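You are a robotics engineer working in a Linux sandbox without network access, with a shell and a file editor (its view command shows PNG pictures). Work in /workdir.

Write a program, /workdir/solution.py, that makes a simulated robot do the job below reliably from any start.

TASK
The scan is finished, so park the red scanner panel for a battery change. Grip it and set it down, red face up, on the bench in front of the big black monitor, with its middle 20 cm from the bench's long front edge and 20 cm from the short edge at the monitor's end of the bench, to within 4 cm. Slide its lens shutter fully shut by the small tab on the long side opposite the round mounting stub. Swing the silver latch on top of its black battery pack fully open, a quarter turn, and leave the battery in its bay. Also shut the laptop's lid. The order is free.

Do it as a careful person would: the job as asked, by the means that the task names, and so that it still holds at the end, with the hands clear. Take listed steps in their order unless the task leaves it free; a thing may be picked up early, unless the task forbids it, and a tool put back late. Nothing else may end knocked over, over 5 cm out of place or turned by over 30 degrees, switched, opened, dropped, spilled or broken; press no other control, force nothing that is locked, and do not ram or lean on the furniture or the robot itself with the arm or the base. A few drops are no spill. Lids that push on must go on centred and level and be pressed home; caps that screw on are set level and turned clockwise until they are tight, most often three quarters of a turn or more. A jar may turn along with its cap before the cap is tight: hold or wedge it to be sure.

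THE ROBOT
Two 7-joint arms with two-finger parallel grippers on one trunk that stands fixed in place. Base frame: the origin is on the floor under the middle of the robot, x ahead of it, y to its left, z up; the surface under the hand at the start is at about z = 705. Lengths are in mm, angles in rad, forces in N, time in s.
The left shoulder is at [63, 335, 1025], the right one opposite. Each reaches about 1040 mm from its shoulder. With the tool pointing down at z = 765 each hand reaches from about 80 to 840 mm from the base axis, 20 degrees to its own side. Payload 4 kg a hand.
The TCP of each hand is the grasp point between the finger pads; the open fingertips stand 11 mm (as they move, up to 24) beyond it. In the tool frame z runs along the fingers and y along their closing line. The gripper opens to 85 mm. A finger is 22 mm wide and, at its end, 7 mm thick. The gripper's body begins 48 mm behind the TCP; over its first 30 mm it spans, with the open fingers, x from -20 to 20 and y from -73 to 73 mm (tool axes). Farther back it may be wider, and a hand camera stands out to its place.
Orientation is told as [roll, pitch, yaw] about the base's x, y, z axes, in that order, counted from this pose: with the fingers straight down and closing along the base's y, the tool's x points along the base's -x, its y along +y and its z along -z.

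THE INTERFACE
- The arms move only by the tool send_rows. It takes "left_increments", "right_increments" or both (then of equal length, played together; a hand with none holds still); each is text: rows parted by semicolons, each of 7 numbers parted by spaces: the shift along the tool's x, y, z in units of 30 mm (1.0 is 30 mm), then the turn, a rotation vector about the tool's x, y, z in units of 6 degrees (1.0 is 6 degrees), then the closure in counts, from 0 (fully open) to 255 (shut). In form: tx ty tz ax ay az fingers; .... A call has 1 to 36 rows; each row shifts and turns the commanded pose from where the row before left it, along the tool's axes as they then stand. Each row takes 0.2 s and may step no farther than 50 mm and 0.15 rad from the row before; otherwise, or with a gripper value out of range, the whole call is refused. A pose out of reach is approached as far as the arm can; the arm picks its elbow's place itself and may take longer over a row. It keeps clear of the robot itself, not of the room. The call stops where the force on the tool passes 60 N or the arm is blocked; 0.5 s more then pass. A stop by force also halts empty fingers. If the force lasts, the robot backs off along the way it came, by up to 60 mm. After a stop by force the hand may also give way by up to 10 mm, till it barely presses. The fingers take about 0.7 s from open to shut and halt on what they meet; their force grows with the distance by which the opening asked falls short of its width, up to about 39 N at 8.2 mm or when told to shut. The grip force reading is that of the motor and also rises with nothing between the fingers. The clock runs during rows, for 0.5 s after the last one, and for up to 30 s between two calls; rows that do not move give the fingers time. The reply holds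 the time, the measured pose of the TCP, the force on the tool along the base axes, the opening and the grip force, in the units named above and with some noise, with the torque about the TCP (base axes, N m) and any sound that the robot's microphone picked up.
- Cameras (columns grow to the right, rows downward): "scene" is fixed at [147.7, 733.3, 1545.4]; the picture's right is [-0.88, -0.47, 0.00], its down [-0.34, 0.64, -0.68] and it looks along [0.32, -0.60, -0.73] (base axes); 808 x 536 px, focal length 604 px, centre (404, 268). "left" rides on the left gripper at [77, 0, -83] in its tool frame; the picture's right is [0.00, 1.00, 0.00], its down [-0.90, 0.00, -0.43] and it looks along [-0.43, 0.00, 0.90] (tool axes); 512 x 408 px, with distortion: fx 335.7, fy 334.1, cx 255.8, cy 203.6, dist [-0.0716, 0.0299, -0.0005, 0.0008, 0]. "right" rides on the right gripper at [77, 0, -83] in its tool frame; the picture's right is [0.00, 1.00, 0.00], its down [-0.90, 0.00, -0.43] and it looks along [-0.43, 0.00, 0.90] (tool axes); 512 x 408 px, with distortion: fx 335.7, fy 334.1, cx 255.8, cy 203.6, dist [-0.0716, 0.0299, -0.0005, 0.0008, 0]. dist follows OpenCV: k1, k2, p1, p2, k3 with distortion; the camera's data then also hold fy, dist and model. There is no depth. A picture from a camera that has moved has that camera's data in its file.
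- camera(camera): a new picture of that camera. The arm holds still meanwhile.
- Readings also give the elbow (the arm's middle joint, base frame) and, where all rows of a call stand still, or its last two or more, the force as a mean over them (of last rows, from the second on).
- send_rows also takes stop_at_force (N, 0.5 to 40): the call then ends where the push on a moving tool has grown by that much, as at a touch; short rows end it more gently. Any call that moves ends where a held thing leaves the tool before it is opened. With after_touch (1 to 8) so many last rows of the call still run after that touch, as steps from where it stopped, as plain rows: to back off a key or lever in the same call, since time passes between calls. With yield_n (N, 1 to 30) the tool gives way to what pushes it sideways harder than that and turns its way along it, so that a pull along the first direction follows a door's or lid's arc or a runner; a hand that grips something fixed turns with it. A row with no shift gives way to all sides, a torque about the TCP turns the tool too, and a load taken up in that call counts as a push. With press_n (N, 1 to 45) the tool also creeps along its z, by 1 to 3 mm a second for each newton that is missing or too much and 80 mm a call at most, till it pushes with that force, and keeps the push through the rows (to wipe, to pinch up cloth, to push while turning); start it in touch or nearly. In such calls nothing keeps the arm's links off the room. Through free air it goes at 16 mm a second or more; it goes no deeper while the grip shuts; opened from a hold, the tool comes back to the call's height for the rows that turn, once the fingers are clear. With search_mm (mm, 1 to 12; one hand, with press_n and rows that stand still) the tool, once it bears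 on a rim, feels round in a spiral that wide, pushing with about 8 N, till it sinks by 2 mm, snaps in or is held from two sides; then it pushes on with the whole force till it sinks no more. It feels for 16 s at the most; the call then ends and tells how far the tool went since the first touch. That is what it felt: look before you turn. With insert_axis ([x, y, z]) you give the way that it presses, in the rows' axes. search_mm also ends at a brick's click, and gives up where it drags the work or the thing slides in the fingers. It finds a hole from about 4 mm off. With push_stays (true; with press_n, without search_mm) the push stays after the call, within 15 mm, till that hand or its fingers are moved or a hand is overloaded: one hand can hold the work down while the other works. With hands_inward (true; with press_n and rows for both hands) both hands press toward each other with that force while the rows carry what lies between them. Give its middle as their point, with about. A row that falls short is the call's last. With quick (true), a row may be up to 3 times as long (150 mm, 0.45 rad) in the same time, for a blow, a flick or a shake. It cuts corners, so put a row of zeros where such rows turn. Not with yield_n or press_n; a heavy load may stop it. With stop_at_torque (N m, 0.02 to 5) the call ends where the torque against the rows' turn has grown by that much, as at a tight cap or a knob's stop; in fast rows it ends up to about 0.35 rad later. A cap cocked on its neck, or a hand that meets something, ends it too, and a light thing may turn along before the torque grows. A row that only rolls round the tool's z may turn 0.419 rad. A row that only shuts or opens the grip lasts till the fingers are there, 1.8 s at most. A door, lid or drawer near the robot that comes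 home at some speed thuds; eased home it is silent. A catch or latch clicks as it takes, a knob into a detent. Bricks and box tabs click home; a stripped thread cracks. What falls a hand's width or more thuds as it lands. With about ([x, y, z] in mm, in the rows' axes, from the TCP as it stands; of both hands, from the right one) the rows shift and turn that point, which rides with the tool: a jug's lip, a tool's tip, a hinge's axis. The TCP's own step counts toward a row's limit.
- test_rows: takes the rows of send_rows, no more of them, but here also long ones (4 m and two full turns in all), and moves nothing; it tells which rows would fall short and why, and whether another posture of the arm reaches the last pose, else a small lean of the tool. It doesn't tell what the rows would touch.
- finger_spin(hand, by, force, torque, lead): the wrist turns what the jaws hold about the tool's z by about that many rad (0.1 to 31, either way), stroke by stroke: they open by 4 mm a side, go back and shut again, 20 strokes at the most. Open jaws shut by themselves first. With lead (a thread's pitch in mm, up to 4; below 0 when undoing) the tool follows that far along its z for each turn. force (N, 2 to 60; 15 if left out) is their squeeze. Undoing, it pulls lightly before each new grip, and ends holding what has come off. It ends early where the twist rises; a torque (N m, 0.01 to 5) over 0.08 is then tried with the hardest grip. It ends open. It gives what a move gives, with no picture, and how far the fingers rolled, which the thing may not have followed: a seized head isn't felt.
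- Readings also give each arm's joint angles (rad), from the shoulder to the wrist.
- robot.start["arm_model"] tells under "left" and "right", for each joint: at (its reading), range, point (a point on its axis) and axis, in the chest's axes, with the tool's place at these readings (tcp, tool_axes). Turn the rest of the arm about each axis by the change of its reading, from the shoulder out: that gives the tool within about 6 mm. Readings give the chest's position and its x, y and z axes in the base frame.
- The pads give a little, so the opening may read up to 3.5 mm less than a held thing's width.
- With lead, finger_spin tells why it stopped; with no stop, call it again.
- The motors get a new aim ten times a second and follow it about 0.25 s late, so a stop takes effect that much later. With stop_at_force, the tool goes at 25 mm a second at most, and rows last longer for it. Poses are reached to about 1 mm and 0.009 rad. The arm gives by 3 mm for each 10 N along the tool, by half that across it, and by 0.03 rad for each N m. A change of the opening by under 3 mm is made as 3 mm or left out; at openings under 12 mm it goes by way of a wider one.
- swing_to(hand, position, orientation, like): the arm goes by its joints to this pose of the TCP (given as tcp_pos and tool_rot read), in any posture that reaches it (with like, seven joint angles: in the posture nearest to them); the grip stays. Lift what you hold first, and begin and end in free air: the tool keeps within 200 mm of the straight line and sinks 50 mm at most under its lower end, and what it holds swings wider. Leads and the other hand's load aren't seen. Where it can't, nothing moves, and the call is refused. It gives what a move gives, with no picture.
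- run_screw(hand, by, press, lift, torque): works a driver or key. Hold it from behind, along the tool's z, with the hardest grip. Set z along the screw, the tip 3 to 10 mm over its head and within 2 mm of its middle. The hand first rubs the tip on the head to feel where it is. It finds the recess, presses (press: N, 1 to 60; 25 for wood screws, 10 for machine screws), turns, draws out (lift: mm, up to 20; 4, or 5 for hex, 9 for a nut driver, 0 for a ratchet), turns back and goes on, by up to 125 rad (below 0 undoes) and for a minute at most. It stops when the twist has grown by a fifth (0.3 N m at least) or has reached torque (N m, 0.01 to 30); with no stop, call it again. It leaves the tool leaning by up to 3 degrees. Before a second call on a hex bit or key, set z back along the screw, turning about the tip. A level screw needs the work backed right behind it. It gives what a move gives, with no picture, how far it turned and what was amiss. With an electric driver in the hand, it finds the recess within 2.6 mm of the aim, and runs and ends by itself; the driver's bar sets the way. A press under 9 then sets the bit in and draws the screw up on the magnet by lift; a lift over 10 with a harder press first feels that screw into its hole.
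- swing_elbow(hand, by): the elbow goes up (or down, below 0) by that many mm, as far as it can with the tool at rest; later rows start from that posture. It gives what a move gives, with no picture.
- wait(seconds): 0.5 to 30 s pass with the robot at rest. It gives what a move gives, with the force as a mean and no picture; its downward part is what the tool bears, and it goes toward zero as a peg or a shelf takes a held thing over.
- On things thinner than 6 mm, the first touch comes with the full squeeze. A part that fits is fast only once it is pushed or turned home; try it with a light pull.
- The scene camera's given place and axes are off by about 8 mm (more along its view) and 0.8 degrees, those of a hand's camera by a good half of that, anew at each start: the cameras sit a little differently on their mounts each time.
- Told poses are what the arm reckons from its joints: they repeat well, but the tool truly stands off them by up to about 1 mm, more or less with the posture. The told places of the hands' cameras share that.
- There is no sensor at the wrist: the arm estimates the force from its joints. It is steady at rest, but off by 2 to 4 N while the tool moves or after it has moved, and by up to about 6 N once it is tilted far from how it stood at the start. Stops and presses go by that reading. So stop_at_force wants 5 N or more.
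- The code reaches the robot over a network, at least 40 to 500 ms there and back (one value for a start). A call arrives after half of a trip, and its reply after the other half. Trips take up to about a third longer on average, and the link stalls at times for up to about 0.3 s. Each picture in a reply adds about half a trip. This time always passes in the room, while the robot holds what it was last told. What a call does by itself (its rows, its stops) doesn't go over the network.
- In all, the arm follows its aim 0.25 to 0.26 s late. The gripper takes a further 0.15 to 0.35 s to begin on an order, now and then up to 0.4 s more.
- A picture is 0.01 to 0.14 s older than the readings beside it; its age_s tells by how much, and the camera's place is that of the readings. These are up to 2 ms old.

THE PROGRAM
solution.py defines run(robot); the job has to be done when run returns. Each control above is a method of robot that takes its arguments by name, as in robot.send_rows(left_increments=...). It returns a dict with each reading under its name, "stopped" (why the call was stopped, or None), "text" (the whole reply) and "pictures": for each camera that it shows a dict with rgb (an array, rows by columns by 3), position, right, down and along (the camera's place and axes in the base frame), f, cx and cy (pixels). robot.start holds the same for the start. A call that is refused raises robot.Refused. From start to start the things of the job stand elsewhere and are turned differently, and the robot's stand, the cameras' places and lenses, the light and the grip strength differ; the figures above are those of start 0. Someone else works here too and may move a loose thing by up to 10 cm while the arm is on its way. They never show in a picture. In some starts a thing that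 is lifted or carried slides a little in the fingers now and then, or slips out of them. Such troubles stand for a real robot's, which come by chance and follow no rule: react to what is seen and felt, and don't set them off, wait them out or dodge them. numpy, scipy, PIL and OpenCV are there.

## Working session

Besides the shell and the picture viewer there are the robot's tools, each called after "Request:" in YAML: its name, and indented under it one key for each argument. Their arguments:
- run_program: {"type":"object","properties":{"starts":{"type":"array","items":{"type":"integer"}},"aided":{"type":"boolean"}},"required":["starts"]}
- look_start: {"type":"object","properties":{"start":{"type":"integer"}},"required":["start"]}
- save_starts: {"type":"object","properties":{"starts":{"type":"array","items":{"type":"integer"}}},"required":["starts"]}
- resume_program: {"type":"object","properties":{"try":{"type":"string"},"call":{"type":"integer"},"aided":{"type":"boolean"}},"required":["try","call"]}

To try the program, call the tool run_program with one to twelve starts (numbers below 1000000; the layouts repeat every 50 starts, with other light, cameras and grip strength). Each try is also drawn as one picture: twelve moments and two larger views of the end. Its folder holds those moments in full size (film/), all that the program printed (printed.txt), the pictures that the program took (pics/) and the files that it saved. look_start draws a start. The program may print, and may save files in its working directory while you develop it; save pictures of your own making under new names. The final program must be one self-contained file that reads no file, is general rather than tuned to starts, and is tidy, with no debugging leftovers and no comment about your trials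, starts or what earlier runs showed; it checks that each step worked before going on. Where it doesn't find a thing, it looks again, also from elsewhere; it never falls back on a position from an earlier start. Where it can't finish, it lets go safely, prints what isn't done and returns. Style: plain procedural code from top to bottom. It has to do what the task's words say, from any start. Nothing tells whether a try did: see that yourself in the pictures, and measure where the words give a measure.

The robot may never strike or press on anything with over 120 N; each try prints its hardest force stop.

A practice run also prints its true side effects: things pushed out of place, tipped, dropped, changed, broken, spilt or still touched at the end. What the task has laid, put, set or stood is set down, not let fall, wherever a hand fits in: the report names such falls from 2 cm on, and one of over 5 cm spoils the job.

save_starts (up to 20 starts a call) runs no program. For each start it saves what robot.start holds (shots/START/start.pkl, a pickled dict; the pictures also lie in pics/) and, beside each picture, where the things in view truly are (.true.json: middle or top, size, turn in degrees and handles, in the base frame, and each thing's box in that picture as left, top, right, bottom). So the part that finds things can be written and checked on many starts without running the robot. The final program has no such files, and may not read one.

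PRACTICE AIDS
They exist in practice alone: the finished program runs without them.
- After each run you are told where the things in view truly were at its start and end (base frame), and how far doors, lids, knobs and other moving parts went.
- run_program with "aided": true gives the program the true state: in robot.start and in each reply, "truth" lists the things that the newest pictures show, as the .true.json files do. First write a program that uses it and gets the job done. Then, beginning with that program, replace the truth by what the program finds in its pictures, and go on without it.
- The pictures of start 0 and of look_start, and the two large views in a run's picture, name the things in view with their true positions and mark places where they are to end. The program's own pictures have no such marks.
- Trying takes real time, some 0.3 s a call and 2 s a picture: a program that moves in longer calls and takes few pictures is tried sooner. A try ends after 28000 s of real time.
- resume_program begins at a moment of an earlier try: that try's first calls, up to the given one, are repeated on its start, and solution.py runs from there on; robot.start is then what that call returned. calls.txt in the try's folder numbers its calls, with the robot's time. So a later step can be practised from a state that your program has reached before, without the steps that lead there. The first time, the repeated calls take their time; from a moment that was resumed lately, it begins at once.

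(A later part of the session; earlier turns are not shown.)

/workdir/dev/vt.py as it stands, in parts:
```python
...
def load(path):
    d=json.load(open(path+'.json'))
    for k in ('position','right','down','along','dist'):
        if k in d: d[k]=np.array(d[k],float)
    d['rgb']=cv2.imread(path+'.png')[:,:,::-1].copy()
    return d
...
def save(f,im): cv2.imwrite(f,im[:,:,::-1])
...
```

Request:
run_program:
  starts: [17,7,5,13]
  aided: true

```text
start 17: the program ran to its end; ended at 57 s after 23 calls; force stops 0; side effects: none; picture: runs/006_start17/film.png
truly, at the start (base frame, mm): red scanner panel middle [483.0, -39.0, 755.0], turned -179.0 degrees; bench space in front of the monitor top [470.0, 280.0, 705.0], turned -90.0 degrees; lens shutter middle [358.0, -63.0, 742.0], slid to 34.0 (shut 0.0, open 34.0); battery latch middle [530.0, -123.0, 811.0], turned to 0.0 degrees (shut 0.0, open 90.0); laptop lid middle [920.0, 193.0, 877.0], turned to 75.0 degrees (shut 0.0, open 110.0); battery pack middle [530.0, -144.0, 789.0], turned -179.0 degrees; scanner power key middle [520.0, 83.0, 775.0], slid to -0.0 (shut 0.0, open 2.0)
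truly, at the end (base frame, mm): red scanner panel middle [483.0, -39.0, 755.0], turned -179.0 degrees; bench space in front of the monitor top [470.0, 280.0, 705.0], turned -90.0 degrees; lens shutter middle [358.0, -63.0, 742.0], slid to 34.0 (shut 0.0, open 34.0); battery latch middle [530.0, -123.0, 811.0], turned to 0.0 degrees (shut 0.0, open 90.0); laptop lid middle [920.0, 193.0, 877.0], turned to 75.0 degrees (shut 0.0, open 110.0); battery pack middle [530.0, -144.0, 789.0], turned -179.0 degrees; scanner scan key middle [521.0, 43.0, 775.0], slid to -0.0 (shut 0.0, open 2.0); scanner power key middle [520.0, 83.0, 775.0], slid to -0.0 (shut 0.0, open 2.0); laptop enter key middle [842.0, 110.0, 738.0], slid to -0.0 (shut 0.0, open 2.0); laptop middle [814.0, 218.0, 725.0], turned -87.0 degrees; laptop space key middle [798.0, 245.0, 738.0], slid to -0.0 (shut 0.0, open 2.0); laptop power key middle [934.0, 16.0, 738.0], slid to -0.0 (shut 0.0, open 2.0)
truly, parts that move: lens shutter slides from 0 (shut) to 34 (open) mm: 34 at the start, 34 to 34 on the way, 34 at the end; battery latch turns from 0 (shut) to 90 (open) degrees: 0 at the start, 0 to 0 on the way, 0 at the end; laptop lid turns from 0 (shut) to 110 (open) degrees: 75 at the start, 75 to 75 on the way, 75 at the end; scanner power key slides from 0 (shut) to 2 (open) mm: -0 at the start, -0 to -0 on the way, -0 at the end; scanner scan key slides from 0 (shut) to 2 (open) mm: -0 at the start, -0 to -0 on the way, -0 at the end; laptop enter key slides from 0 (shut) to 2 (open) mm: -0 at the start, -0 to -0 on the way, -0 at the end; laptop space key slides from 0 (shut) to 2 (open) mm: -0 at the start, -0 to -0 on the way, -0 at the end; laptop power key slides from 0 (shut) to 2 (open)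 mm: -0 at the start, -0 to -0 on the way, -0 at the end
70.] like [-0.86  0.5   0.    1.5   0.    1.2   1.5 ]
swing t=20.7 right [419.4, -40.1, 1046.6] [0.004, 0.443, -3.123] F [-0.2, 0.5, 1.7] T [-0.01, 0.17, 0.05] w 85.0 0.1 stop None
    want [ 419.38  -40.11 1046.89] like [ 0.92  0.5   0.    1.5   0.    1.2  -0.9 ]
   cam in tool [ 77.37   0.77 -83.05] [-43.02  -0.01  90.28] [  0.22 100.     0.13] [1.075, 0.173, 0.208, 1.768, 0.37, 0.941, -1.037]
swing t=32.1 right [486.4, -38.7, 1046.6] [0.005, 0.447, 0.019] F [-0.1, 1.1, 0.3] T [-0.17, -0.2, 0.11] w 85.0 0.1 stop None
    want [ 486.63  -38.94 1046.89] like [0.49 0.5  0.   1.5  0.   1.2  2.67]
   cam in tool [ 76.77  -0.35 -83.3 ] [-43.01  -0.13  90.28] [  0.08 100.01   0.18] [0.356, 0.895, -0.449, 0.614, 0.07, 2.037, 2.47]
swing t=37.0 right [302.1, -72.5, 934.4] [0.002, -0.148, 0.016] F [0.2, 2.1, 0.6] T [-0.2, -0.08, 0.07] w 85.0 0.2 stop None
    want [302.15 -72.16 934.52] like [0.94 0.5  0.   1.5  0.   1.2  2.22]
   cam in tool [ 76.59  -0.43 -83.2 ] [-42.99   0.02  90.29] [  0.11 100.     0.04] [0.588, 0.211, -0.382, 2.053, 0.271, 0.822, 2.021]
swing t=40.9 right [576.3, -37.8, 964.9] [0.0, -0.002, 0.019] F [-2.0, 1.5, 0.4] T [-0.22, -0.33, 0.05] w 85.0 0.1 stop None
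    want [575.99 -37.38 965.  ] like [0.53 0.5  0.   1.5  0.   1.2  2.63]
   cam in tool [ 76.85  -0.34 -83.25] [-43.09   0.09  90.25] [  0.21 100.     0.01] [0.339, 0.778, -0.401, 1.012, 0.283, 1.398, 2.48]
 t=42.6 right [575.8, -36.9, 855.2] [-0.002, -0.004, 0.019] F [-0.5, -0.5, 0.9] T [0.18, -0.18, 0.07] w 85.0 0.1 stop None
   cam in tool [ 76.89  -0.5  -83.01] [-42.91   0.19  90.32] [  0.19 100.    -0.11] [0.332, 0.874, -0.386, 1.192, 0.326, 1.131, 2.433]
 t=44.3 right [576.4, -37.7, 965.2] [0.004, 0.007, 0.011] F [0.6, 0.7, -0.6] T [-0.06, 0.02, 0.04] w 85.0 0.1 stop None
swing t=53.2 right [576.3, -37.6, 964.8] [0.0, -0.005, -3.121] F [-0.2, 0.7, 0.0] T [-0.1, -0.18, 0.11] w 85.0 0.1 stop None
    want [575.99 -37.38 965.  ] like [ 0.53  0.5   0.    1.5   0.    1.2  -0.51]
   cam in tool [ 76.79   0.49 -83.08] [-42.95   0.12  90.31] [  0.23 100.01  -0.01] [0.698, 0.761, 0.415, 1.026, -0.288, 1.41, -0.318]
 t=54.9 right [576.9, -36.8, 855.3] [0.003, 0.004, -3.129] F [-0.7, 0.3, 0.2] T [-0.09, -0.16, 0.14] w 85.0 0.1 stop None
   cam in tool [ 76.73   0.81 -82.59] [-43.04   0.09  90.26] [  0.1  100.    -0.05] [0.703, 0.853, 0.38, 1.211, -0.311, 1.131, -0.298]
 t=57.3 right [574.8, -37.8, 964.3] [-0.004, 0.002, -3.127] F [0.2, 0.4, -0.1] T [0.03, -0.07, 0.07] w 85.0 0.0 stop None

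start 7: the program ran to its end; ended at 66 s after 23 calls; force stops 0; side effects: none; picture: runs/006_start7/film.png
truly, at the start (base frame, mm): red scanner panel middle [440.0, -297.0, 754.0], turned 76.0 degrees; bench space in front of the monitor top [520.0, 380.0, 705.0], turned -90.0 degrees; lens shutter middle [449.0, -170.0, 745.0], slid to 34.0 (shut 0.0, open 34.0); battery latch middle [345.0, -322.0, 807.0], turned to 0.0 degrees (shut 0.0, open 90.0); laptop lid middle [970.0, 294.0, 877.0], turned to 75.0 degrees (shut 0.0, open 110.0); battery pack middle [326.0, -317.0, 785.0], turned 76.0 degrees
truly, at the end (base frame, mm): red scanner panel middle [440.0, -297.0, 754.0], turned 76.0 degrees; bench space in front of the monitor top [520.0, 380.0, 705.0], turned -90.0 degrees; battery latch middle [345.0, -322.0, 807.0], turned to 0.0 degrees (shut 0.0, open 90.0); laptop lid middle [970.0, 294.0, 877.0], turned to 75.0 degrees (shut 0.0, open 110.0); scanner scan key middle [509.0, -356.0, 775.0], slid to -0.0 (shut 0.0, open 2.0); battery pack middle [326.0, -317.0, 785.0], turned 76.0 degrees; scanner power key middle [548.0, -365.0, 776.0], slid to -0.0 (shut 0.0, open 2.0)
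truly, parts that move: lens shutter slides from 0 (shut) to 34 (open) mm: 34 at the start, 34 to 34 on the way, 34 at the end; battery latch turns from 0 (shut) to 90 (open) degrees: 0 at the start, 0 to 0 on the way, 0 at the end; laptop lid turns from 0 (shut) to 110 (open) degrees: 75 at the start, 75 to 75 on the way, 75 at the end; scanner scan key slides from 0 (shut) to 2 (open) mm: -0 at the start, -0 to -0 on the way, -0 at the end; scanner power key slides from 0 (shut) to 2 (open) mm: -0 at the start, -0 to -0 on the way, -0 at the end
  1.5   0.    1.2   1.5 ]
swing t=26.4 right [456.0, -235.2, 1047.3] [0.002, 0.442, 1.326] F [-0.5, -1.9, 3.0] T [0.44, -0.07, 0.0] w 85.1 0.1 stop None
    want [ 455.39 -235.26 1046.89] like [ 0.5   0.5   0.    1.5   0.    1.2  -2.31]
   cam in tool [ 76.96  -0.41 -82.96] [-43.06   0.04  90.26] [  0.17 100.     0.03] [0.668, 0.443, 0.298, 1.393, 0.227, 1.59, -2.222]
swing t=39.2 right [439.7, -300.5, 1047.5] [0.0, 0.447, -1.813] F [0.7, -2.5, 0.0] T [0.11, 0.04, -0.05] w 85.1 0.1 stop None
    want [ 439.12 -300.53 1046.89] like [-0.27  0.5   0.    1.5   0.    1.2   1.6 ]
   cam in tool [ 76.58   0.36 -83.06] [-43.03  -0.01  90.27] [  0.04 100.     0.03] [-0.574, 0.182, -0.344, 1.768, -0.41, 1.227, 1.709]
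swing t=43.7 right [455.3, -113.4, 933.9] [-0.005, -0.154, -1.813] F [2.9, -1.2, 2.1] T [0.28, 0.48, -0.01] w 85.1 0.0 stop None
    want [ 454.78 -113.73  934.52] like [0.58 0.5  0.   1.5  0.   1.2  0.74]
   cam in tool [ 76.04   0.31 -83.45] [-42.8   -0.02  90.38] [  0.03 100.     0.03] [0.569, 0.52, 0.002, 1.55, 0.108, 1.189, 0.714]
swing t=47.8 right [417.6, -387.2, 964.7] [0.002, 0.0, -1.817] F [0.8, -1.8, 1.7] T [0.29, 0.19, -0.06] w 85.1 0.1 stop None
    want [ 417.5  -387.24  965.  ] like [-0.15  0.5   0.    1.5   0.    1.2   1.47]
   cam in tool [ 76.33   0.68 -82.9 ] [-43.05  -0.06  90.25] [ 0.12 99.99  0.13] [-0.33, 0.23, -0.204, 1.883, 0.054, 1.031, 1.429]
 t=49.9 right [416.7, -386.7, 854.9] [-0.002, -0.002, -1.815] F [1.7, -0.2, 3.0] T [0.1, 0.14, 0.04] w 85.1 0.0 stop None
   cam in tool [ 76.11   0.3  -83.35] [-42.87   0.18  90.35] [ -0.02 100.    -0.21] [-0.297, 0.417, -0.178, 2.061, 0.117, 0.674, 1.367]
 t=52.1 right [417.8, -387.5, 965.0] [0.002, 0.002, -1.815] F [0.5, -0.3, -1.0] T [0.02, 0.06, 0.04] w 85.1 0.1 stop None
swing t=62.2 right [417.4, -387.6, 964.8] [-0.002, -0.002, 1.332] F [0.2, -0.5, -0.1] T [0.01, -0.06, 0.13] w 85.1 0.0 stop None
    want [ 417.5  -387.24  965.  ] like [-0.15  0.5   0.    1.5   0.    1.2  -1.67]
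   cam in tool [ 77.3   -0.29 -83.25] [-43.09   0.02  90.24] [ 0.02 99.99 -0.01] [-0.387, 0.234, -0.271, 1.883, 0.07, 1.033, -1.723]
 t=64.1 right [417.0, -386.5, 855.0] [0.005, -0.002, 1.321] F [2.0, -4.0, 0.9] T [0.48, 0.36, 0.08] w 85.1 0.0 stop None
   cam in tool [ 77.22  -0.44 -83.66] [-43.07  -0.11  90.25] [  0.19 100.     0.2 ] [-0.358, 0.428, -0.255, 2.054, 0.162, 0.684, -1.822]
 t=66.2 right [417.8, -387.1, 965.7] [-0.002, 0.007, 1.323] F [0.7, -0.5, 1.8] T [0.2, 0.04, -0.13] w 85.1 0.1 stop None

start 5: the program ran to its end; ended at 56 s after 23 calls; force stops 0; side effects: none; picture: runs/006_start5/film.png
truly, at the start (base frame, mm): red scanner panel middle [463.0, -345.0, 755.0], turned -107.0 degrees; bench space in front of the monitor top [420.0, 280.0, 705.0], turned -90.0 degrees; lens shutter middle [446.0, -471.0, 742.0], slid to 34.0 (shut 0.0, open 34.0); battery latch middle [557.0, -327.0, 811.0], turned to 0.0 degrees (shut 0.0, open 90.0); laptop lid middle [870.0, 194.0, 877.0], turned to 75.0 degrees (shut 0.0, open 110.0); scanner power key middle [358.0, -271.0, 775.0], slid to -0.0 (shut 0.0, open 2.0); scanner scan key middle [396.0, -283.0, 775.0], slid to -0.0 (shut 0.0, open 2.0); battery pack middle [576.0, -333.0, 789.0], turned -107.0 degrees
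truly, at the end (base frame, mm): red scanner panel middle [463.0, -345.0, 755.0], turned -107.0 degrees; bench space in front of the monitor top [420.0, 280.0, 705.0], turned -90.0 degrees; lens shutter middle [446.0, -471.0, 742.0], slid to 34.0 (shut 0.0, open 34.0); battery latch middle [557.0, -327.0, 811.0], turned to 0.0 degrees (shut 0.0, open 90.0); laptop lid middle [870.0, 194.0, 877.0], turned to 75.0 degrees (shut 0.0, open 110.0); battery pack middle [576.0, -333.0, 789.0], turned -107.0 degrees; scanner scan key middle [396.0, -283.0, 775.0], slid to -0.0 (shut 0.0, open 2.0); scanner power key middle [358.0, -271.0, 775.0], slid to -0.0 (shut 0.0, open 2.0)
truly, parts that move: lens shutter slides from 0 (shut) to 34 (open) mm: 34 at the start, 34 to 34 on the way, 34 at the end; battery latch turns from 0 (shut) to 90 (open) degrees: 0 at the start, 0 to 0 on the way, 0 at the end; laptop lid turns from 0 (shut) to 110 (open) degrees: 75 at the start, 75 to 75 on the way, 75 at the end; scanner power key slides from 0 (shut) to 2 (open) mm: -0 at the start, -0 to -0 on the way, -0 at the end; scanner scan key slides from 0 (shut) to 2 (open) mm: -0 at the start, -0 to -0 on the way, -0 at the end
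 0.    1.2   1.5 ]
swing t=21.9 right [444.8, -405.6, 1046.9] [0.0, 0.449, -1.871] F [-0.4, -1.4, 0.0] T [0.07, -0.06, 0.19] w 85.1 0.0 stop None
    want [ 444.4  -405.85 1046.89] like [-0.53  0.5   0.    1.5   0.    1.2   1.8 ]
   cam in tool [ 76.37  -0.06 -83.31] [-43.16  -0.05  90.21] [  0.03 100.     0.08] [-0.777, 0.272, -0.312, 1.655, -0.37, 1.326, 1.852]
swing t=34.2 right [463.8, -341.4, 1047.5] [0.004, 0.443, 1.272] F [-1.5, -0.7, -2.2] T [-0.18, -0.13, 0.11] w 85.1 0.1 stop None
    want [ 464.06 -341.53 1046.89] like [ 0.27  0.5   0.    1.5   0.    1.2  -2.14]
   cam in tool [ 77.58   0.14 -82.84] [-42.92  -0.1   90.32] [  0.07 100.     0.15] [0.351, 0.38, 0.145, 1.477, 0.33, 1.518, -2.135]
swing t=37.8 right [438.2, -527.2, 934.4] [0.004, -0.15, 1.274] F [-1.4, -0.7, -1.0] T [0.08, -0.12, 0.18] w 85.1 0.0 stop None
    want [ 438.65 -527.24  934.52] like [-0.58  0.5   0.    1.5   0.    1.2  -1.29]
   cam in tool [ 77.35   0.12 -83.29] [-42.97  -0.03  90.3 ] [  0.06 100.     0.08] [-0.689, 0.429, -0.143, 1.709, -0.098, 1.051, -1.26]
swing t=41.1 right [490.6, -255.7, 965.7] [0.002, -0.003, 1.274] F [-0.1, 0.1, -0.5] T [0.06, -0.07, 0.06] w 85.1 0.1 stop None
    want [ 490.19 -256.06  965.  ] like [ 0.18  0.5   0.    1.5   0.    1.2  -2.05]
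   cam in tool [ 77.53   0.43 -83.03] [-43.    -0.06  90.29] [ -0.08 100.     0.03] [0.084, 0.384, -0.115, 1.653, 0.045, 1.108, -2.079]
 t=42.4 right [490.2, -256.7, 854.7] [0.0, 0.002, 1.274] F [0.6, 1.9, 0.2] T [-0.47, 0.23, 0.14] w 85.1 0.1 stop None
   cam in tool [ 77.69   0.45 -82.94] [-43.03  -0.03  90.26] [ -0.11 100.    -0.03] [0.11, 0.539, -0.082, 1.82, 0.063, 0.785, -2.093]
 t=43.8 right [489.3, -256.1, 965.1] [-0.003, 0.002, 1.272] F [-1.0, -1.0, -1.3] T [0.01, -0.04, 0.04] w 85.1 0.1 stop None
swing t=53.7 right [490.2, -256.1, 964.7] [0.002, -0.002, -1.873] F [1.6, 0.6, -1.2] T [-0.23, 0.31, 0.15] w 85.1 0.1 stop None
    want [ 490.19 -256.06  965.  ] like [0.18 0.5  0.   1.5  0.   1.2  1.09]
   cam in tool [ 76.1   -0.15 -83.35] [-42.95  -0.01  90.31] [  0.   100.     0.01] [0.14, 0.38, -0.04, 1.658, 0.019, 1.103, 1.084]
 t=55.1 right [489.4, -256.0, 854.9] [-0.002, 0.002, -1.862] F [0.4, 0.7, -1.3] T [-0.3, 0.05, 0.15] w 85.1 0.0 stop None
   cam in tool [ 75.96   0.19 -83.25] [-42.96  -0.09  90.3 ] [ -0.16 100.     0.02] [0.147, 0.534, -0.028, 1.822, 0.016, 0.785, 1.098]
 t=56.5 right [489.8, -255.7, 965.0] [0.0, 0.004, -1.864] F [0.8, -1.5, -1.2] T [0.13, 0.18, 0.15] w 85.1 0.1 stop None

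start 13: the program ran to its end; ended at 55 s after 23 calls; force stops 0; side effects: none; picture: runs/006_start13/film.png
truly, at the start (base frame, mm): red scanner panel middle [394.0, -229.0, 755.0], turned 165.0 degrees; bench space in front of the monitor top [470.0, 330.0, 705.0], turned -90.0 degrees; lens shutter middle [267.0, -216.0, 742.0], slid to 34.0 (shut 0.0, open 34.0); battery latch middle [415.0, -322.0, 811.0], turned to 0.0 degrees (shut 0.0, open 90.0); laptop lid middle [920.0, 244.0, 877.0], turned to 75.0 degrees (shut 0.0, open 110.0); battery pack middle [410.0, -341.0, 789.0], turned 165.0 degrees; scanner scan key middle [453.0, -159.0, 775.0], slid to -0.0 (shut 0.0, open 2.0); scanner power key middle [463.0, -121.0, 775.0], slid to -0.0 (shut 0.0, open 2.0)
truly, at the end (base frame, mm): red scanner panel middle [394.0, -229.0, 755.0], turned 165.0 degrees; bench space in front of the monitor top [470.0, 330.0, 705.0], turned -90.0 degrees; lens shutter middle [267.0, -216.0, 742.0], slid to 34.0 (shut 0.0, open 34.0); battery latch middle [415.0, -322.0, 811.0], turned to 0.0 degrees (shut 0.0, open 90.0); laptop lid middle [920.0, 244.0, 877.0], turned to 75.0 degrees (shut 0.0, open 110.0); battery pack middle [410.0, -341.0, 789.0], turned 165.0 degrees; scanner scan key middle [453.0, -159.0, 775.0], slid to -0.0 (shut 0.0, open 2.0); scanner power key middle [463.0, -121.0, 775.0], slid to -0.0 (shut 0.0, open 2.0)
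truly, parts that move: lens shutter slides from 0 (shut) to 34 (open) mm: 34 at the start, 34 to 34 on the way, 34 at the end; battery latch turns from 0 (shut) to 90 (open) degrees: 0 at the start, 0 to 0 on the way, 0 at the end; laptop lid turns from 0 (shut) to 110 (open) degrees: 75 at the start, 75 to 75 on the way, 75 at the end; scanner scan key slides from 0 (shut) to 2 (open) mm: -0 at the start, -0 to -0 on the way, -0 at the end; scanner power key slides from 0 (shut) to 2 (open) mm: -0 at the start, -0 to -0 on the way, -0 at the end
5   0.    1.5   0.    1.2   1.5 ]
swing t=20.4 right [332.6, -212.7, 1046.5] [0.004, 0.449, 2.881] F [0.4, -1.6, 0.6] T [0.26, 0.33, 0.09] w 85.3 0.2 stop None
    want [ 332.54 -212.53 1046.89] like [ 0.84  0.5   0.    1.5   0.    1.2  -1.1 ]
   cam in tool [ 76.65  -0.69 -83.18] [-43.18  -0.1   90.2 ] [ -0.1  100.     0.06] [0.539, -0.201, -0.215, 2.129, 0.401, 1.005, -1.199]
swing t=32.5 right [397.4, -229.6, 1046.8] [0.0, 0.449, -0.26] F [0.0, -1.1, 1.3] T [0.1, 0.08, 0.02] w 85.3 0.0 stop None
    want [ 397.51 -229.94 1046.89] like [0.15 0.5  0.   1.5  0.   1.2  2.73]
   cam in tool [ 77.19   0.49 -82.91] [-43.03   0.05  90.27] [ -0.12 100.    -0.12] [-0.061, 0.435, -0.305, 1.422, -0.084, 1.7, 2.644]
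swing t=36.1 right [210.6, -211.1, 934.5] [0.002, -0.154, -0.265] F [1.5, -0.9, 0.1] T [0.24, 0.5, 0.0] w 85.3 0.1 stop None
    want [ 211.02 -211.03  934.52] like [0.92 0.5  0.   1.5  0.   1.2  1.96]
   cam in tool [ 77.14   0.69 -82.91] [-42.96  -0.02  90.3 ] [ -0.1  100.    -0.02] [0.037, -0.229, -0.667, 2.419, -0.021, 0.813, 2.194]
swing t=39.1 right [484.3, -253.2, 964.5] [0.002, -0.002, -0.264] F [-0.5, -2.2, 1.7] T [0.34, 0.06, -0.21] w 85.3 0.0 stop None
    want [ 483.83 -253.07  965.  ] like [0.19 0.5  0.   1.5  0.   1.2  2.69]
   cam in tool [ 76.86   0.38 -83.35] [-43.03   0.08  90.28] [ -0.05 100.    -0.12] [0.059, 0.375, -0.161, 1.674, 0.065, 1.096, 2.642]
 t=40.6 right [483.4, -253.0, 855.4] [-0.004, 0.003, -0.264] F [0.1, -0.6, 0.0] T [0.2, 0.05, -0.04] w 85.3 0.0 stop None
   cam in tool [ 77.79   0.26 -82.77] [-43.     0.14  90.28] [ -0.07 100.    -0.18] [0.068, 0.534, -0.157, 1.834, 0.113, 0.785, 2.594]
 t=42.2 right [483.0, -253.1, 965.3] [0.0, -0.003, -0.255] F [-0.2, -0.6, 0.3] T [0.06, 0.13, -0.12] w 85.3 0.0 stop None
swing t=52.1 right [483.7, -252.9, 965.2] [-0.002, 0.0, 2.883] F [0.7, -0.4, 0.3] T [-0.06, 0.29, -0.24] w 85.3 0.0 stop None
    want [ 483.83 -253.07  965.  ] like [ 0.19  0.5   0.    1.5   0.    1.2  -0.45]
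   cam in tool [ 76.74  -0.6  -83.1 ] [-43.03   0.02  90.27] [ -0.03 100.    -0.02] [0.075, 0.372, -0.141, 1.674, 0.056, 1.1, -0.49]
 t=53.6 right [483.8, -253.5, 855.0] [0.002, -0.005, 2.874] F [0.6, -1.3, 0.7] T [0.25, 0.08, -0.04] w 85.3 0.2 stop None
   cam in tool [ 76.12  -0.18 -82.68] [-43.13  -0.08  90.22] [  0.   100.     0.09] [0.094, 0.532, -0.115, 1.833, 0.082, 0.785, -0.518]
 t=55.1 right [482.9, -253.3, 964.9] [-0.004, 0.003, 2.883] F [-0.3, -1.2, -0.2] T [0.08, 0.11, -0.16] w 85.3 0.1 stop None
```

```bash
cd /workdir/runs; ls; cat 006*/printed.txt | sed 's/stop None//' | cut -c1-900
```

```text
003_start4
004_start4
005_start4
006_start13
006_start17
006_start5
006_start7
{'stopped': None, 'text': 'every row is in reach', 'every row is in reach': '', 'truth': [{'name': 'red scanner panel', 'centre': [394.0, -229.0, 755.0], 'size': [241.0, 320.0, 100.0], 'yaw': 165.0, 'tilt': 0, 'foot_top_z': [705.0, 804.0]}, {'name': 'bench space in front of the monitor', 'top': [470.0, 330.0, 705.0], 'size': [340.0, 360.0], 'yaw': -90.0}, {'name': 'lens shutter', 'centre': [267.0, -216.0, 742.0], 'handles': [[252.0, -239.0, 742.0]], 'moves': 'slides', 'axis': [-0.26, -0.97, 0.0], 'now': 34.0, 'shut_open': [0.0, 34.0]}, {'name': 'battery latch', 'centre': [415.0, -322.0, 811.0], 'handles': [[413.0, -328.0, 815.0]], 'moves': 'turns', 'axis': [0.0, 0.0, -1.0], 'pivot': [423.0, -291.0, 804.0], 'now': 0.0, 'shut_open': [0.0, 90.0]}, {'name': 'laptop lid', 'centre': [920.0, 244.0, 877.0], 'handles': [[886.0, 242.0, 1004.0]], 'moves': 'turns', 'axis': [-0.05, 1.0, 0.0], 'pivot'
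{'stopped': None, 'text': 'left hand would fall short: row 2, 3, 4 (row 2: joint 4 at its end (1 is at the shoulder); short by 274.0 mm and 0.0 rad; no clear posture reaches the last pose from here)', 'left hand would fall short': 'row 2, 3, 4 (row 2: joint 4 at its end (1 is at the shoulder); short by 274.0 mm and 0.0 rad; no clear posture reaches the last pose from here)', 'truth': [{'name': 'red scanner panel', 'centre': [394.0, -229.0, 755.0], 'size': [241.0, 320.0, 100.0], 'yaw': 165.0, 'tilt': 0, 'foot_top_z': [705.0, 804.0]}, {'name': 'bench space in front of the monitor', 'top': [470.0, 330.0, 705.0], 'size': [340.0, 360.0], 'yaw': -90.0}, {'name': 'lens shutter', 'centre': [267.0, -216.0, 742.0], 'handles': [[252.0, -239.0, 742.0]], 'moves': 'slides', 'axis': [-0.26, -0.97, 0.0], 'now': 34.0, 'shut_open': [0.0, 34.0]}, {'name': 'battery latch', 'centre': [415.0, -322.0, 811.0], 
 t=1.8 left [418.3, 238.6, 1176.3] [0.15, 0.271, 0.063] F [1.7, -1.0, -0.9] T [0.31, 0.24, 0.04] w 85.3 0.0 
   cam in tool [ 77.84   0.56 -82.48] [-43.07   0.28  90.25] [ -0.1  100.    -0.36] [0.374, 0.368, 0.145, 1.03, 0.017, 2.047, 2.875]
 t=3.6 left [607.6, 197.2, 1155.7] [0.096, -0.101, 0.049] F [0.5, -1.0, 0.5] T [0.13, 0.06, 0.1] w 85.3 0.2 
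   cam in tool [ 78.07   0.52 -82.62] [-43.28  -0.03  90.15] [ -0.21 100.    -0.06] [0.347, 0.616, 0.122, 0.649, 0.054, 1.81, 2.852]
swing t=8.8 left [289.6, 600.3, 1169.9] [-0.006, 0.0, 2.497] F [-0.4, -1.5, 0.8] T [0.35, 0.14, 0.06] w 85.3 0.0 
    want [ 290.  600. 1170.] like [-0.86  0.5   0.    1.5   0.    1.2   1.5 ]
swing t=20.4 right [332.6, -212.7, 1046.5] [0.004, 0.449, 2.881] F [0.4, -1.6, 0.6] T [0.26, 0.33, 0.09] w 85.3 0.2 
    want [ 332.54 -212.53 1046.89] like [ 0.84  0.5   0.    1.5   0.    1.2  -1.1 ]
   cam in tool [ 76.65  -0.69 -83.18] [-43.18  -0.1   90.2 ] [ -0.1  100.     0.06] [0.539, -0.201, -0.215, 2.129, 0.401, 1.005, -1.199]
swing t=32.5 right [397.4, -229.6, 1046.8] [0.0, 0.449, -0.26] F [0.0, -1.1, 1.3] T [0.1, 0.08, 0.02] w 85.3 0.0 
    want [ 397.51 -229.94 1046.89] like [0.15 0.5  0.   1.5  0.   1.2  2.73]
   cam in tool [ 77.19   0.49 -82.91] [-43.03   0.05  90.27] [ -0.12 100.    -0.12] [-0.061, 0.435, -0.305, 1.422, -0.084, 1.7, 2.644]
swing t=36.1 right [210.6, -211.1, 934.5] [0.002, -0.154, -0.265] F [1.5, -0.9, 0.1] T [0.24, 0.5, 0.0] w 85.3 0.1 
    want [ 211.02 -211.03  934.52] like [0.92 0.5  0.   1.5  0.   1.2  1.96]
   cam in tool [ 77.14   0.69 -82.91] [-42.96  -0.02  90.3 ] [ -0.1  100.    -0.02] [0.037, -0.229, -0.667, 2.419, -0.021, 0.813, 2.194]
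swing t=39.1 right [484.3, -253.2, 964.5] [0.002, -0.002, -0.264] F [-0.5, -2.2, 1.7] T [0.34, 0.06, -0.21] w 85.3 0.0 
    want [ 483.83 -253.07  965.  ] like [0.19 0.5  0.   1.5  0.   1.2  2.69]
   cam in tool [ 76.86   0.38 -83.35] [-43.03   0.08  90.28] [ -0.05 100.    -0.12] [0.059, 0.375, -0.161, 1.674, 0.065, 1.096, 2.642]
 t=40.6 right [483.4, -253.0, 855.4] [-0.004, 0.003, -0.264] F [0.1, -0.6, 0.0] T [0.2, 0.05, -0.04] w 85.3 0.0 
   cam in tool [ 77.79   0.26 -82.77] [-43.     0.14  90.28] [ -0.07 100.    -0.18] [0.068, 0.534, -0.157, 1.834, 0.113, 0.785, 2.594]
 t=42.2 right [483.0, -253.1, 965.3] [0.0, -0.003, -0.255] F [-0.2, -0.6, 0.3] T [0.06, 0.13, -0.12] w 85.3 0.0 
swing t=52.1 right [483.7, -252.9, 965.2] [-0.002, 0.0, 2.883] F [0.7, -0.4, 0.3] T [-0.06, 0.29, -0.24] w 85.3 0.0 
    want [ 483.83 -253.07  965.  ] like [ 0.19  0.5   0.    1.5   0.    1.2  -0.45]
   cam in tool [ 76.74  -0.6  -83.1 ] [-43.03   0.02  90.27] [ -0.03 100.    -0.02] [0.075, 0.372, -0.141, 1.674, 0.056, 1.1, -0.49]
 t=53.6 right [483.8, -253.5, 855.0] [0.002, -0.005, 2.874] F [0.6, -1.3, 0.7] T [0.25, 0.08, -0.04] w 85.3 0.2 
   cam in tool [ 76.12  -0.18 -82.68] [-43.13  -0.08  90.22] [  0.   100.     0.09] [0.094, 0.532, -0.115, 1.833, 0.082, 0.785, -0.518]
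 t=55.1 right [482.9, -253.3, 964.9] [-0.004, 0.003, 2.883] F [-0.3, -1.2, -0.2] T [0.08, 0.11, -0.16] w 85.3 0.1 
{'stopped': None, 'text': 'every row is in reach', 'every row is in reach': '', 'truth': [{'name': 'red scanner panel', 'centre': [483.0, -39.0, 755.0], 'size': [241.0, 320.0, 100.0], 'yaw': -179.0, 'tilt': 0, 'foot_top_z': [705.0, 804.0]}, {'name': 'bench space in front of the monitor', 'top': [470.0, 280.0, 705.0], 'size': [340.0, 360.0], 'yaw': -90.0}, {'name': 'lens shutter', 'centre': [358.0, -63.0, 742.0], 'handles': [[350.0, -88.0, 742.0]], 'moves': 'slides', 'axis': [0.02, -1.0, 0.0], 'now': 34.0, 'shut_open': [0.0, 34.0]}, {'name': 'battery latch', 'centre': [530.0, -123.0, 811.0], 'handles': [[530.0, -130.0, 815.0]], 'moves': 'turns', 'axis': [0.0, 0.0, -1.0], 'pivot': [529.0, -91.0, 804.0], 'now': 0.0, 'shut_open': [0.0, 90.0]}, {'name': 'laptop lid', 'centre': [920.0, 193.0, 877.0], 'handles': [[886.0, 192.0, 1004.0]], 'moves': 'turns', 'axis': [-0.05, 1.0, 0.0], 'pivot': [95
{'stopped': None, 'text': 'left hand would fall short: row 2, 3, 4 (row 2: joint 4 at its end (1 is at the shoulder); short by 229.0 mm and 0.0 rad; no clear posture reaches the last pose from here)', 'left hand would fall short': 'row 2, 3, 4 (row 2: joint 4 at its end (1 is at the shoulder); short by 229.0 mm and 0.0 rad; no clear posture reaches the last pose from here)', 'truth': [{'name': 'red scanner panel', 'centre': [483.0, -39.0, 755.0], 'size': [241.0, 320.0, 100.0], 'yaw': -179.0, 'tilt': 0, 'foot_top_z': [705.0, 804.0]}, {'name': 'bench space in front of the monitor', 'top': [470.0, 280.0, 705.0], 'size': [340.0, 360.0], 'yaw': -90.0}, {'name': 'lens shutter', 'centre': [358.0, -63.0, 742.0], 'handles': [[350.0, -88.0, 742.0]], 'moves': 'slides', 'axis': [0.02, -1.0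, 0.0], 'now': 34.0, 'shut_open': [0.0, 34.0]}, {'name': 'battery latch', 'centre': [530.0, -123.0, 811.0], 'han
 t=2.4 left [414.9, 246.7, 1177.6] [0.152, 0.283, 0.059] F [-1.0, -1.1, -0.5] T [0.3, -0.17, 0.11] w 85.0 0.0 
   cam in tool [ 75.63  -1.25 -82.88] [-43.06   0.03  90.25] [  0.19 100.     0.07] [0.344, 0.363, 0.122, 1.038, 0.028, 2.054, 2.889]
 t=4.6 left [608.7, 146.9, 1156.5] [0.094, -0.112, 0.051] F [0.3, 0.8, -0.8] T [-0.28, -0.1, 0.17] w 85.0 0.1 
   cam in tool [ 75.87  -0.88 -82.34] [-43.07  -0.07  90.25] [ -0.   100.     0.08] [0.419, 0.677, 0.098, 0.538, 0.072, 1.864, 2.765]
swing t=9.5 left [289.9, 600.0, 1170.3] [-0.002, 0.002, 2.505] F [0.4, 1.5, -2.4] T [-0.21, -0.13, 0.18] w 85.0 0.1 
    want [ 290.  600. 1170.] like [-0.86  0.5   0.    1.5   0.    1.2   1.5 ]
swing t=20.7 right [419.4, -40.1, 1046.6] [0.004, 0.443, -3.123] F [-0.2, 0.5, 1.7] T [-0.01, 0.17, 0.05] w 85.0 0.1 
    want [ 419.38  -40.11 1046.89] like [ 0.92  0.5   0.    1.5   0.    1.2  -0.9 ]
   cam in tool [ 77.37   0.77 -83.05] [-43.02  -0.01  90.28] [  0.22 100.     0.13] [1.075, 0.173, 0.208, 1.768, 0.37, 0.941, -1.037]
swing t=32.1 right [486.4, -38.7, 1046.6] [0.005, 0.447, 0.019] F [-0.1, 1.1, 0.3] T [-0.17, -0.2, 0.11] w 85.0 0.1 
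    want [ 486.63  -38.94 1046.89] like [0.49 0.5  0.   1.5  0.   1.2  2.67]
   cam in tool [ 76.77  -0.35 -83.3 ] [-43.01  -0.13  90.28] [  0.08 100.01   0.18] [0.356, 0.895, -0.449, 0.614, 0.07, 2.037, 2.47]
swing t=37.0 right [302.1, -72.5, 934.4] [0.002, -0.148, 0.016] F [0.2, 2.1, 0.6] T [-0.2, -0.08, 0.07] w 85.0 0.2 
    want [302.15 -72.16 934.52] like [0.94 0.5  0.   1.5  0.   1.2  2.22]
   cam in tool [ 76.59  -0.43 -83.2 ] [-42.99   0.02  90.29] [  0.11 100.     0.04] [0.588, 0.211, -0.382, 2.053, 0.271, 0.822, 2.021]
swing t=40.9 right [576.3, -37.8, 964.9] [0.0, -0.002, 0.019] F [-2.0, 1.5, 0.4] T [-0.22, -0.33, 0.05] w 85.0 0.1 
    want [575.99 -37.38 965.  ] like [0.53 0.5  0.   1.5  0.   1.2  2.63]
   cam in tool [ 76.85  -0.34 -83.25] [-43.09   0.09  90.25] [  0.21 100.     0.01] [0.339, 0.778, -0.401, 1.012, 0.283, 1.398, 2.48]
 t=42.6 right [575.8, -36.9, 855.2] [-0.002, -0.004, 0.019] F [-0.5, -0.5, 0.9] T [0.18, -0.18, 0.07] w 85.0 0.1 
   cam in tool [ 76.89  -0.5  -83.01] [-42.91   0.19  90.32] [  0.19 100.    -0.11] [0.332, 0.874, -0.386, 1.192, 0.326, 1.131, 2.433]
 t=44.3 right [576.4, -37.7, 965.2] [0.004, 0.007, 0.011] F [0.6, 0.7, -0.6] T [-0.06, 0.02, 0.04] w 85.0 0.1 
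swing t=53.2 right [576.3, -37.6, 964.8] [0.0, -0.005, -3.121] F [-0.2, 0.7, 0.0] T [-0.1, -0.18, 0.11] w 85.0 0.1 
    want [575.99 -37.38 965.  ] like [ 0.53  0.5   0.    1.5   0.    1.2  -0.51]
   cam in tool [ 76.79   0.49 -83.08] [-42.95   0.12  90.31] [  0.23 100.01  -0.01] [0.698, 0.761, 0.415, 1.026, -0.288, 1.41, -0.318]
 t=54.9 right [576.9, -36.8, 855.3] [0.003, 0.004, -3.129] F [-0.7, 0.3, 0.2] T [-0.09, -0.16, 0.14] w 85.0 0.1 
   cam in tool [ 76.73   0.81 -82.59] [-43.04   0.09  90.26] [  0.1  100.    -0.05] [0.703, 0.853, 0.38, 1.211, -0.311, 1.131, -0.298]
 t=57.3 right [574.8, -37.8, 964.3] [-0.004, 0.002, -3.127] F [0.2, 0.4, -0.1] T [0.03, -0.07, 0.07] w 85.0 0.0 
{'stopped': None, 'text': 'every row is in reach', 'every row is in reach': '', 'truth': [{'name': 'red scanner panel', 'centre': [463.0, -345.0, 755.0], 'size': [241.0, 320.0, 100.0], 'yaw': -107.0, 'tilt': 0, 'foot_top_z': [705.0, 804.0]}, {'name': 'bench space in front of the monitor', 'top': [420.0, 280.0, 705.0], 'size': [340.0, 360.0], 'yaw': -90.0}, {'name': 'lens shutter', 'centre': [446.0, -471.0, 742.0], 'handles': [[467.0, -487.0, 742.0]], 'moves': 'slides', 'axis': [0.96, -0.29, 0.0], 'now': 34.0, 'shut_open': [0.0, 34.0]}, {'name': 'battery latch', 'centre': [557.0, -327.0, 811.0], 'handles': [[563.0, -329.0, 815.0]], 'moves': 'turns', 'axis': [0.0, 0.0, -1.0], 'pivot': [526.0, -318.0, 804.0], 'now': 0.0, 'shut_open': [0.0, 90.0]}, {'name': 'laptop lid', 'centre': [870.0, 194.0, 877.0], 'handles': [[836.0, 192.0, 1004.0]], 'moves': 'turns', 'axis': [-0.05, 1.0, 0.0], 'pivot'
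{'stopped': None, 'text': 'left hand would fall short: row 2, 3, 4 (row 2: joint 4 at its end (1 is at the shoulder); short by 285.0 mm and 0.0 rad; no clear posture reaches the last pose from here)', 'left hand would fall short': 'row 2, 3, 4 (row 2: joint 4 at its end (1 is at the shoulder); short by 285.0 mm and 0.0 rad; no clear posture reaches the last pose from here)', 'truth': [{'name': 'red scanner panel', 'centre': [463.0, -345.0, 755.0], 'size': [241.0, 320.0, 100.0], 'yaw': -107.0, 'tilt': 0, 'foot_top_z': [705.0, 804.0]}, {'name': 'bench space in front of the monitor', 'top': [420.0, 280.0, 705.0], 'size': [340.0, 360.0], 'yaw': -90.0}, {'name': 'lens shutter', 'centre': [446.0, -471.0, 742.0], 'handles': [[467.0, -487.0, 742.0]], 'moves': 'slides', 'axis': [0.96, -0.29, 0.0], 'now': 34.0, 'shut_open': [0.0, 34.0]}, {'name': 'battery latch', 'centre': [557.0, -327.0, 811.0], 
 t=1.9 left [417.9, 235.1, 1176.1] [0.154, 0.27, 0.066] F [-0.8, 1.1, -0.3] T [-0.14, -0.11, 0.13] w 85.1 0.0 
   cam in tool [ 76.47  -2.09 -83.07] [-42.92   0.03  90.32] [ -0.03 100.    -0.03] [0.403, 0.372, 0.182, 1.028, 0.007, 2.049, 2.876]
 t=3.6 left [558.1, 145.5, 1155.9] [0.087, -0.105, 0.044] F [-0.8, 0.3, -0.4] T [0.03, -0.13, 0.01] w 85.1 0.0 
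   cam in tool [ 76.65  -1.77 -82.96] [-43.01  -0.02  90.28] [-0.15 99.99 -0.04] [0.51, 0.513, 0.187, 0.831, 0.03, 1.742, 2.751]
swing t=8.1 left [290.2, 600.3, 1170.1] [-0.003, 0.005, 2.498] F [0.1, 1.2, 1.2] T [-0.05, -0.08, -0.03] w 85.1 0.0 
    want [ 290.  600. 1170.] like [-0.86  0.5   0.    1.5   0.    1.2   1.5 ]
swing t=21.9 right [444.8, -405.6, 1046.9] [0.0, 0.449, -1.871] F [-0.4, -1.4, 0.0] T [0.07, -0.06, 0.19] w 85.1 0.0 
    want [ 444.4  -405.85 1046.89] like [-0.53  0.5   0.    1.5   0.    1.2   1.8 ]
   cam in tool [ 76.37  -0.06 -83.31] [-43.16  -0.05  90.21] [  0.03 100.     0.08] [-0.777, 0.272, -0.312, 1.655, -0.37, 1.326, 1.852]
swing t=34.2 right [463.8, -341.4, 1047.5] [0.004, 0.443, 1.272] F [-1.5, -0.7, -2.2] T [-0.18, -0.13, 0.11] w 85.1 0.1 
    want [ 464.06 -341.53 1046.89] like [ 0.27  0.5   0.    1.5   0.    1.2  -2.14]
   cam in tool [ 77.58   0.14 -82.84] [-42.92  -0.1   90.32] [  0.07 100.     0.15] [0.351, 0.38, 0.145, 1.477, 0.33, 1.518, -2.135]
swing t=37.8 right [438.2, -527.2, 934.4] [0.004, -0.15, 1.274] F [-1.4, -0.7, -1.0] T [0.08, -0.12, 0.18] w 85.1 0.0 
    want [ 438.65 -527.24  934.52] like [-0.58  0.5   0.    1.5   0.    1.2  -1.29]
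   cam in tool [ 77.35   0.12 -83.29] [-42.97  -0.03  90.3 ] [  0.06 100.     0.08] [-0.689, 0.429, -0.143, 1.709, -0.098, 1.051, -1.26]
swing t=41.1 right [490.6, -255.7, 965.7] [0.002, -0.003, 1.274] F [-0.1, 0.1, -0.5] T [0.06, -0.07, 0.06] w 85.1 0.1 
    want [ 490.19 -256.06  965.  ] like [ 0.18  0.5   0.    1.5   0.    1.2  -2.05]
   cam in tool [ 77.53   0.43 -83.03] [-43.    -0.06  90.29] [ -0.08 100.     0.03] [0.084, 0.384, -0.115, 1.653, 0.045, 1.108, -2.079]
 t=42.4 right [490.2, -256.7, 854.7] [0.0, 0.002, 1.274] F [0.6, 1.9, 0.2] T [-0.47, 0.23, 0.14] w 85.1 0.1 
   cam in tool [ 77.69   0.45 -82.94] [-43.03  -0.03  90.26] [ -0.11 100.    -0.03] [0.11, 0.539, -0.082, 1.82, 0.063, 0.785, -2.093]
 t=43.8 right [489.3, -256.1, 965.1] [-0.003, 0.002, 1.272] F [-1.0, -1.0, -1.3] T [0.01, -0.04, 0.04] w 85.1 0.1 
swing t=53.7 right [490.2, -256.1, 964.7] [0.002, -0.002, -1.873] F [1.6, 0.6, -1.2] T [-0.23, 0.31, 0.15] w 85.1 0.1 
    want [ 490.19 -256.06  965.  ] like [0.18 0.5  0.   1.5  0.   1.2  1.09]
   cam in tool [ 76.1   -0.15 -83.35] [-42.95  -0.01  90.31] [  0.   100.     0.01] [0.14, 0.38, -0.04, 1.658, 0.019, 1.103, 1.084]
 t=55.1 right [489.4, -256.0, 854.9] [-0.002, 0.002, -1.862] F [0.4, 0.7, -1.3] T [-0.3, 0.05, 0.15] w 85.1 0.0 
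   cam in tool [ 75.96   0.19 -83.25] [-42.96  -0.09  90.3 ] [ -0.16 100.     0.02] [0.147, 0.534, -0.028, 1.822, 0.016, 0.785, 1.098]
 t=56.5 right [489.8, -255.7, 965.0] [0.0, 0.004, -1.864] F [0.8, -1.5, -1.2] T [0.13, 0.18, 0.15] w 85.1 0.1 
{'stopped': None, 'text': 'every row is in reach', 'every row is in reach': '', 'truth': [{'name': 'red scanner panel', 'centre': [440.0, -297.0, 754.0], 'size': [241.0, 320.0, 100.0], 'yaw': 76.0, 'tilt': 2, 'foot_top_z': [697.0, 811.0]}, {'name': 'bench space in front of the monitor', 'top': [520.0, 380.0, 705.0], 'size': [340.0, 360.0], 'yaw': -90.0}, {'name': 'lens shutter', 'centre': [449.0, -170.0, 745.0], 'handles': [[427.0, -155.0, 745.0]], 'moves': 'slides', 'axis': [-0.97, 0.24, -0.02], 'now': 34.0, 'shut_open': [0.0, 34.0]}, {'name': 'battery latch', 'centre': [345.0, -322.0, 807.0], 'handles': [[339.0, -321.0, 812.0]], 'moves': 'turns', 'axis': [0.03, 0.03, -1.0], 'pivot': [377.0, -330.0, 801.0], 'now': 0.0, 'shut_open': [0.0, 90.0]}, {'name': 'laptop lid', 'centre': [970.0, 294.0, 877.0], 'handles': [[936.0, 292.0, 1004.0]], 'moves': 'turns', 'axis': [-0.05, 1.0, 0.0], 'pivo
{'stopped': None, 'text': 'left hand would fall short: row 2, 3, 4 (row 2: the arm is stretched; short by 274.0 mm and 0.0 rad; no clear posture reaches the last pose from here)', 'left hand would fall short': 'row 2, 3, 4 (row 2: the arm is stretched; short by 274.0 mm and 0.0 rad; no clear posture reaches the last pose from here)', 'truth': [{'name': 'red scanner panel', 'centre': [440.0, -297.0, 754.0], 'size': [241.0, 320.0, 100.0], 'yaw': 76.0, 'tilt': 2, 'foot_top_z': [697.0, 811.0]}, {'name': 'bench space in front of the monitor', 'top': [520.0, 380.0, 705.0], 'size': [340.0, 360.0], 'yaw': -90.0}, {'name': 'lens shutter', 'centre': [449.0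, -170.0, 745.0], 'handles': [[427.0, -155.0, 745.0]], 'moves': 'slides', 'axis': [-0.97, 0.24, -0.02], 'now': 34.0, 'shut_open': [0.0, 34.0]}, {'name': 'battery latch', 'centre': [345.0, -322.0, 807.0], 'handles': [[339.0, -321.0, 812.0]], 'move
 t=2.7 left [414.8, 237.8, 1180.6] [0.145, 0.262, 0.056] F [0.1, -0.9, 0.5] T [0.21, 0.17, -0.02] w 85.1 0.1 
   cam in tool [ 75.48  -0.46 -82.88] [-43.12   0.09  90.24] [  0.09 100.01  -0.05] [0.403, 0.354, 0.187, 1.037, 0.005, 2.046, 2.89]
 t=5.5 left [657.2, 247.5, 1155.0] [0.09, -0.103, 0.051] F [0.0, 1.0, 0.8] T [-0.13, 0.14, -0.03] w 85.1 0.2 
   cam in tool [ 74.83  -0.73 -81.92] [-43.06   0.13  90.25] [  0.03 100.    -0.12] [0.222, 0.775, 0.161, 0.346, -0.007, 1.941, 2.972]
swing t=11.3 left [289.9, 600.4, 1170.3] [0.002, 0.003, 2.499] F [0.9, -0.5, 0.5] T [0.33, 0.18, -0.06] w 85.1 0.2 
    want [ 290.  600. 1170.] like [-0.86  0.5   0.    1.5   0.    1.2   1.5 ]
swing t=26.4 right [456.0, -235.2, 1047.3] [0.002, 0.442, 1.326] F [-0.5, -1.9, 3.0] T [0.44, -0.07, 0.0] w 85.1 0.1 
    want [ 455.39 -235.26 1046.89] like [ 0.5   0.5   0.    1.5   0.    1.2  -2.31]
   cam in tool [ 76.96  -0.41 -82.96] [-43.06   0.04  90.26] [  0.17 100.     0.03] [0.668, 0.443, 0.298, 1.393, 0.227, 1.59, -2.222]
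swing t=39.2 right [439.7, -300.5, 1047.5] [0.0, 0.447, -1.813] F [0.7, -2.5, 0.0] T [0.11, 0.04, -0.05] w 85.1 0.1 
    want [ 439.12 -300.53 1046.89] like [-0.27  0.5   0.    1.5   0.    1.2   1.6 ]
   cam in tool [ 76.58   0.36 -83.06] [-43.03  -0.01  90.27] [  0.04 100.     0.03] [-0.574, 0.182, -0.344, 1.768, -0.41, 1.227, 1.709]
swing t=43.7 right [455.3, -113.4, 933.9] [-0.005, -0.154, -1.813] F [2.9, -1.2, 2.1] T [0.28, 0.48, -0.01] w 85.1 0.0 
    want [ 454.78 -113.73  934.52] like [0.58 0.5  0.   1.5  0.   1.2  0.74]
   cam in tool [ 76.04   0.31 -83.45] [-42.8   -0.02  90.38] [  0.03 100.     0.03] [0.569, 0.52, 0.002, 1.55, 0.108, 1.189, 0.714]
swing t=47.8 right [417.6, -387.2, 964.7] [0.002, 0.0, -1.817] F [0.8, -1.8, 1.7] T [0.29, 0.19, -0.06] w 85.1 0.1 
    want [ 417.5  -387.24  965.  ] like [-0.15  0.5   0.    1.5   0.    1.2   1.47]
   cam in tool [ 76.33   0.68 -82.9 ] [-43.05  -0.06  90.25] [ 0.12 99.99  0.13] [-0.33, 0.23, -0.204, 1.883, 0.054, 1.031, 1.429]
 t=49.9 right [416.7, -386.7, 854.9] [-0.002, -0.002, -1.815] F [1.7, -0.2, 3.0] T [0.1, 0.14, 0.04] w 85.1 0.0 
   cam in tool [ 76.11   0.3  -83.35] [-42.87   0.18  90.35] [ -0.02 100.    -0.21] [-0.297, 0.417, -0.178, 2.061, 0.117, 0.674, 1.367]
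 t=52.1 right [417.8, -387.5, 965.0] [0.002, 0.002, -1.815] F [0.5, -0.3, -1.0] T [0.02, 0.06, 0.04] w 85.1 0.1 
swing t=62.2 right [417.4, -387.6, 964.8] [-0.002, -0.002, 1.332] F [0.2, -0.5, -0.1] T [0.01, -0.06, 0.13] w 85.1 0.0 
    want [ 417.5  -387.24  965.  ] like [-0.15  0.5   0.    1.5   0.    1.2  -1.67]
   cam in tool [ 77.3   -0.29 -83.25] [-43.09   0.02  90.24] [ 0.02 99.99 -0.01] [-0.387, 0.234, -0.271, 1.883, 0.07, 1.033, -1.723]
 t=64.1 right [417.0, -386.5, 855.0] [0.005, -0.002, 1.321] F [2.0, -4.0, 0.9] T [0.48, 0.36, 0.08] w 85.1 0.0 
   cam in tool [ 77.22  -0.44 -83.66] [-43.07  -0.11  90.25] [  0.19 100.     0.2 ] [-0.358, 0.428, -0.255, 2.054, 0.162, 0.684, -1.822]
 t=66.2 right [417.8, -387.1, 965.7] [-0.002, 0.007, 1.323] F [0.7, -0.5, 1.8] T [0.2, 0.04, -0.13] w 85.1 0.1 
```

```bash
cd /workdir/dev; python3 -c "
from vt import *
rows=[]
for s in (17,7,5,13):
    L=pickle.load(open(f'../runs/006_start{s}/log.pkl','rb'))
    D={l['tag']:l['pic']['rgb'] for l in L}
    rows.append(np.hstack([cv2.resize(D[k],None,fx=0.7,fy=0.7,interpolation=cv2.INTER_AREA) for k in ('corner','laptop','tab','low-1','low1')]))
save('/tmp/a.png',np.vstack(rows))
"
```

```text
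(no output)
```

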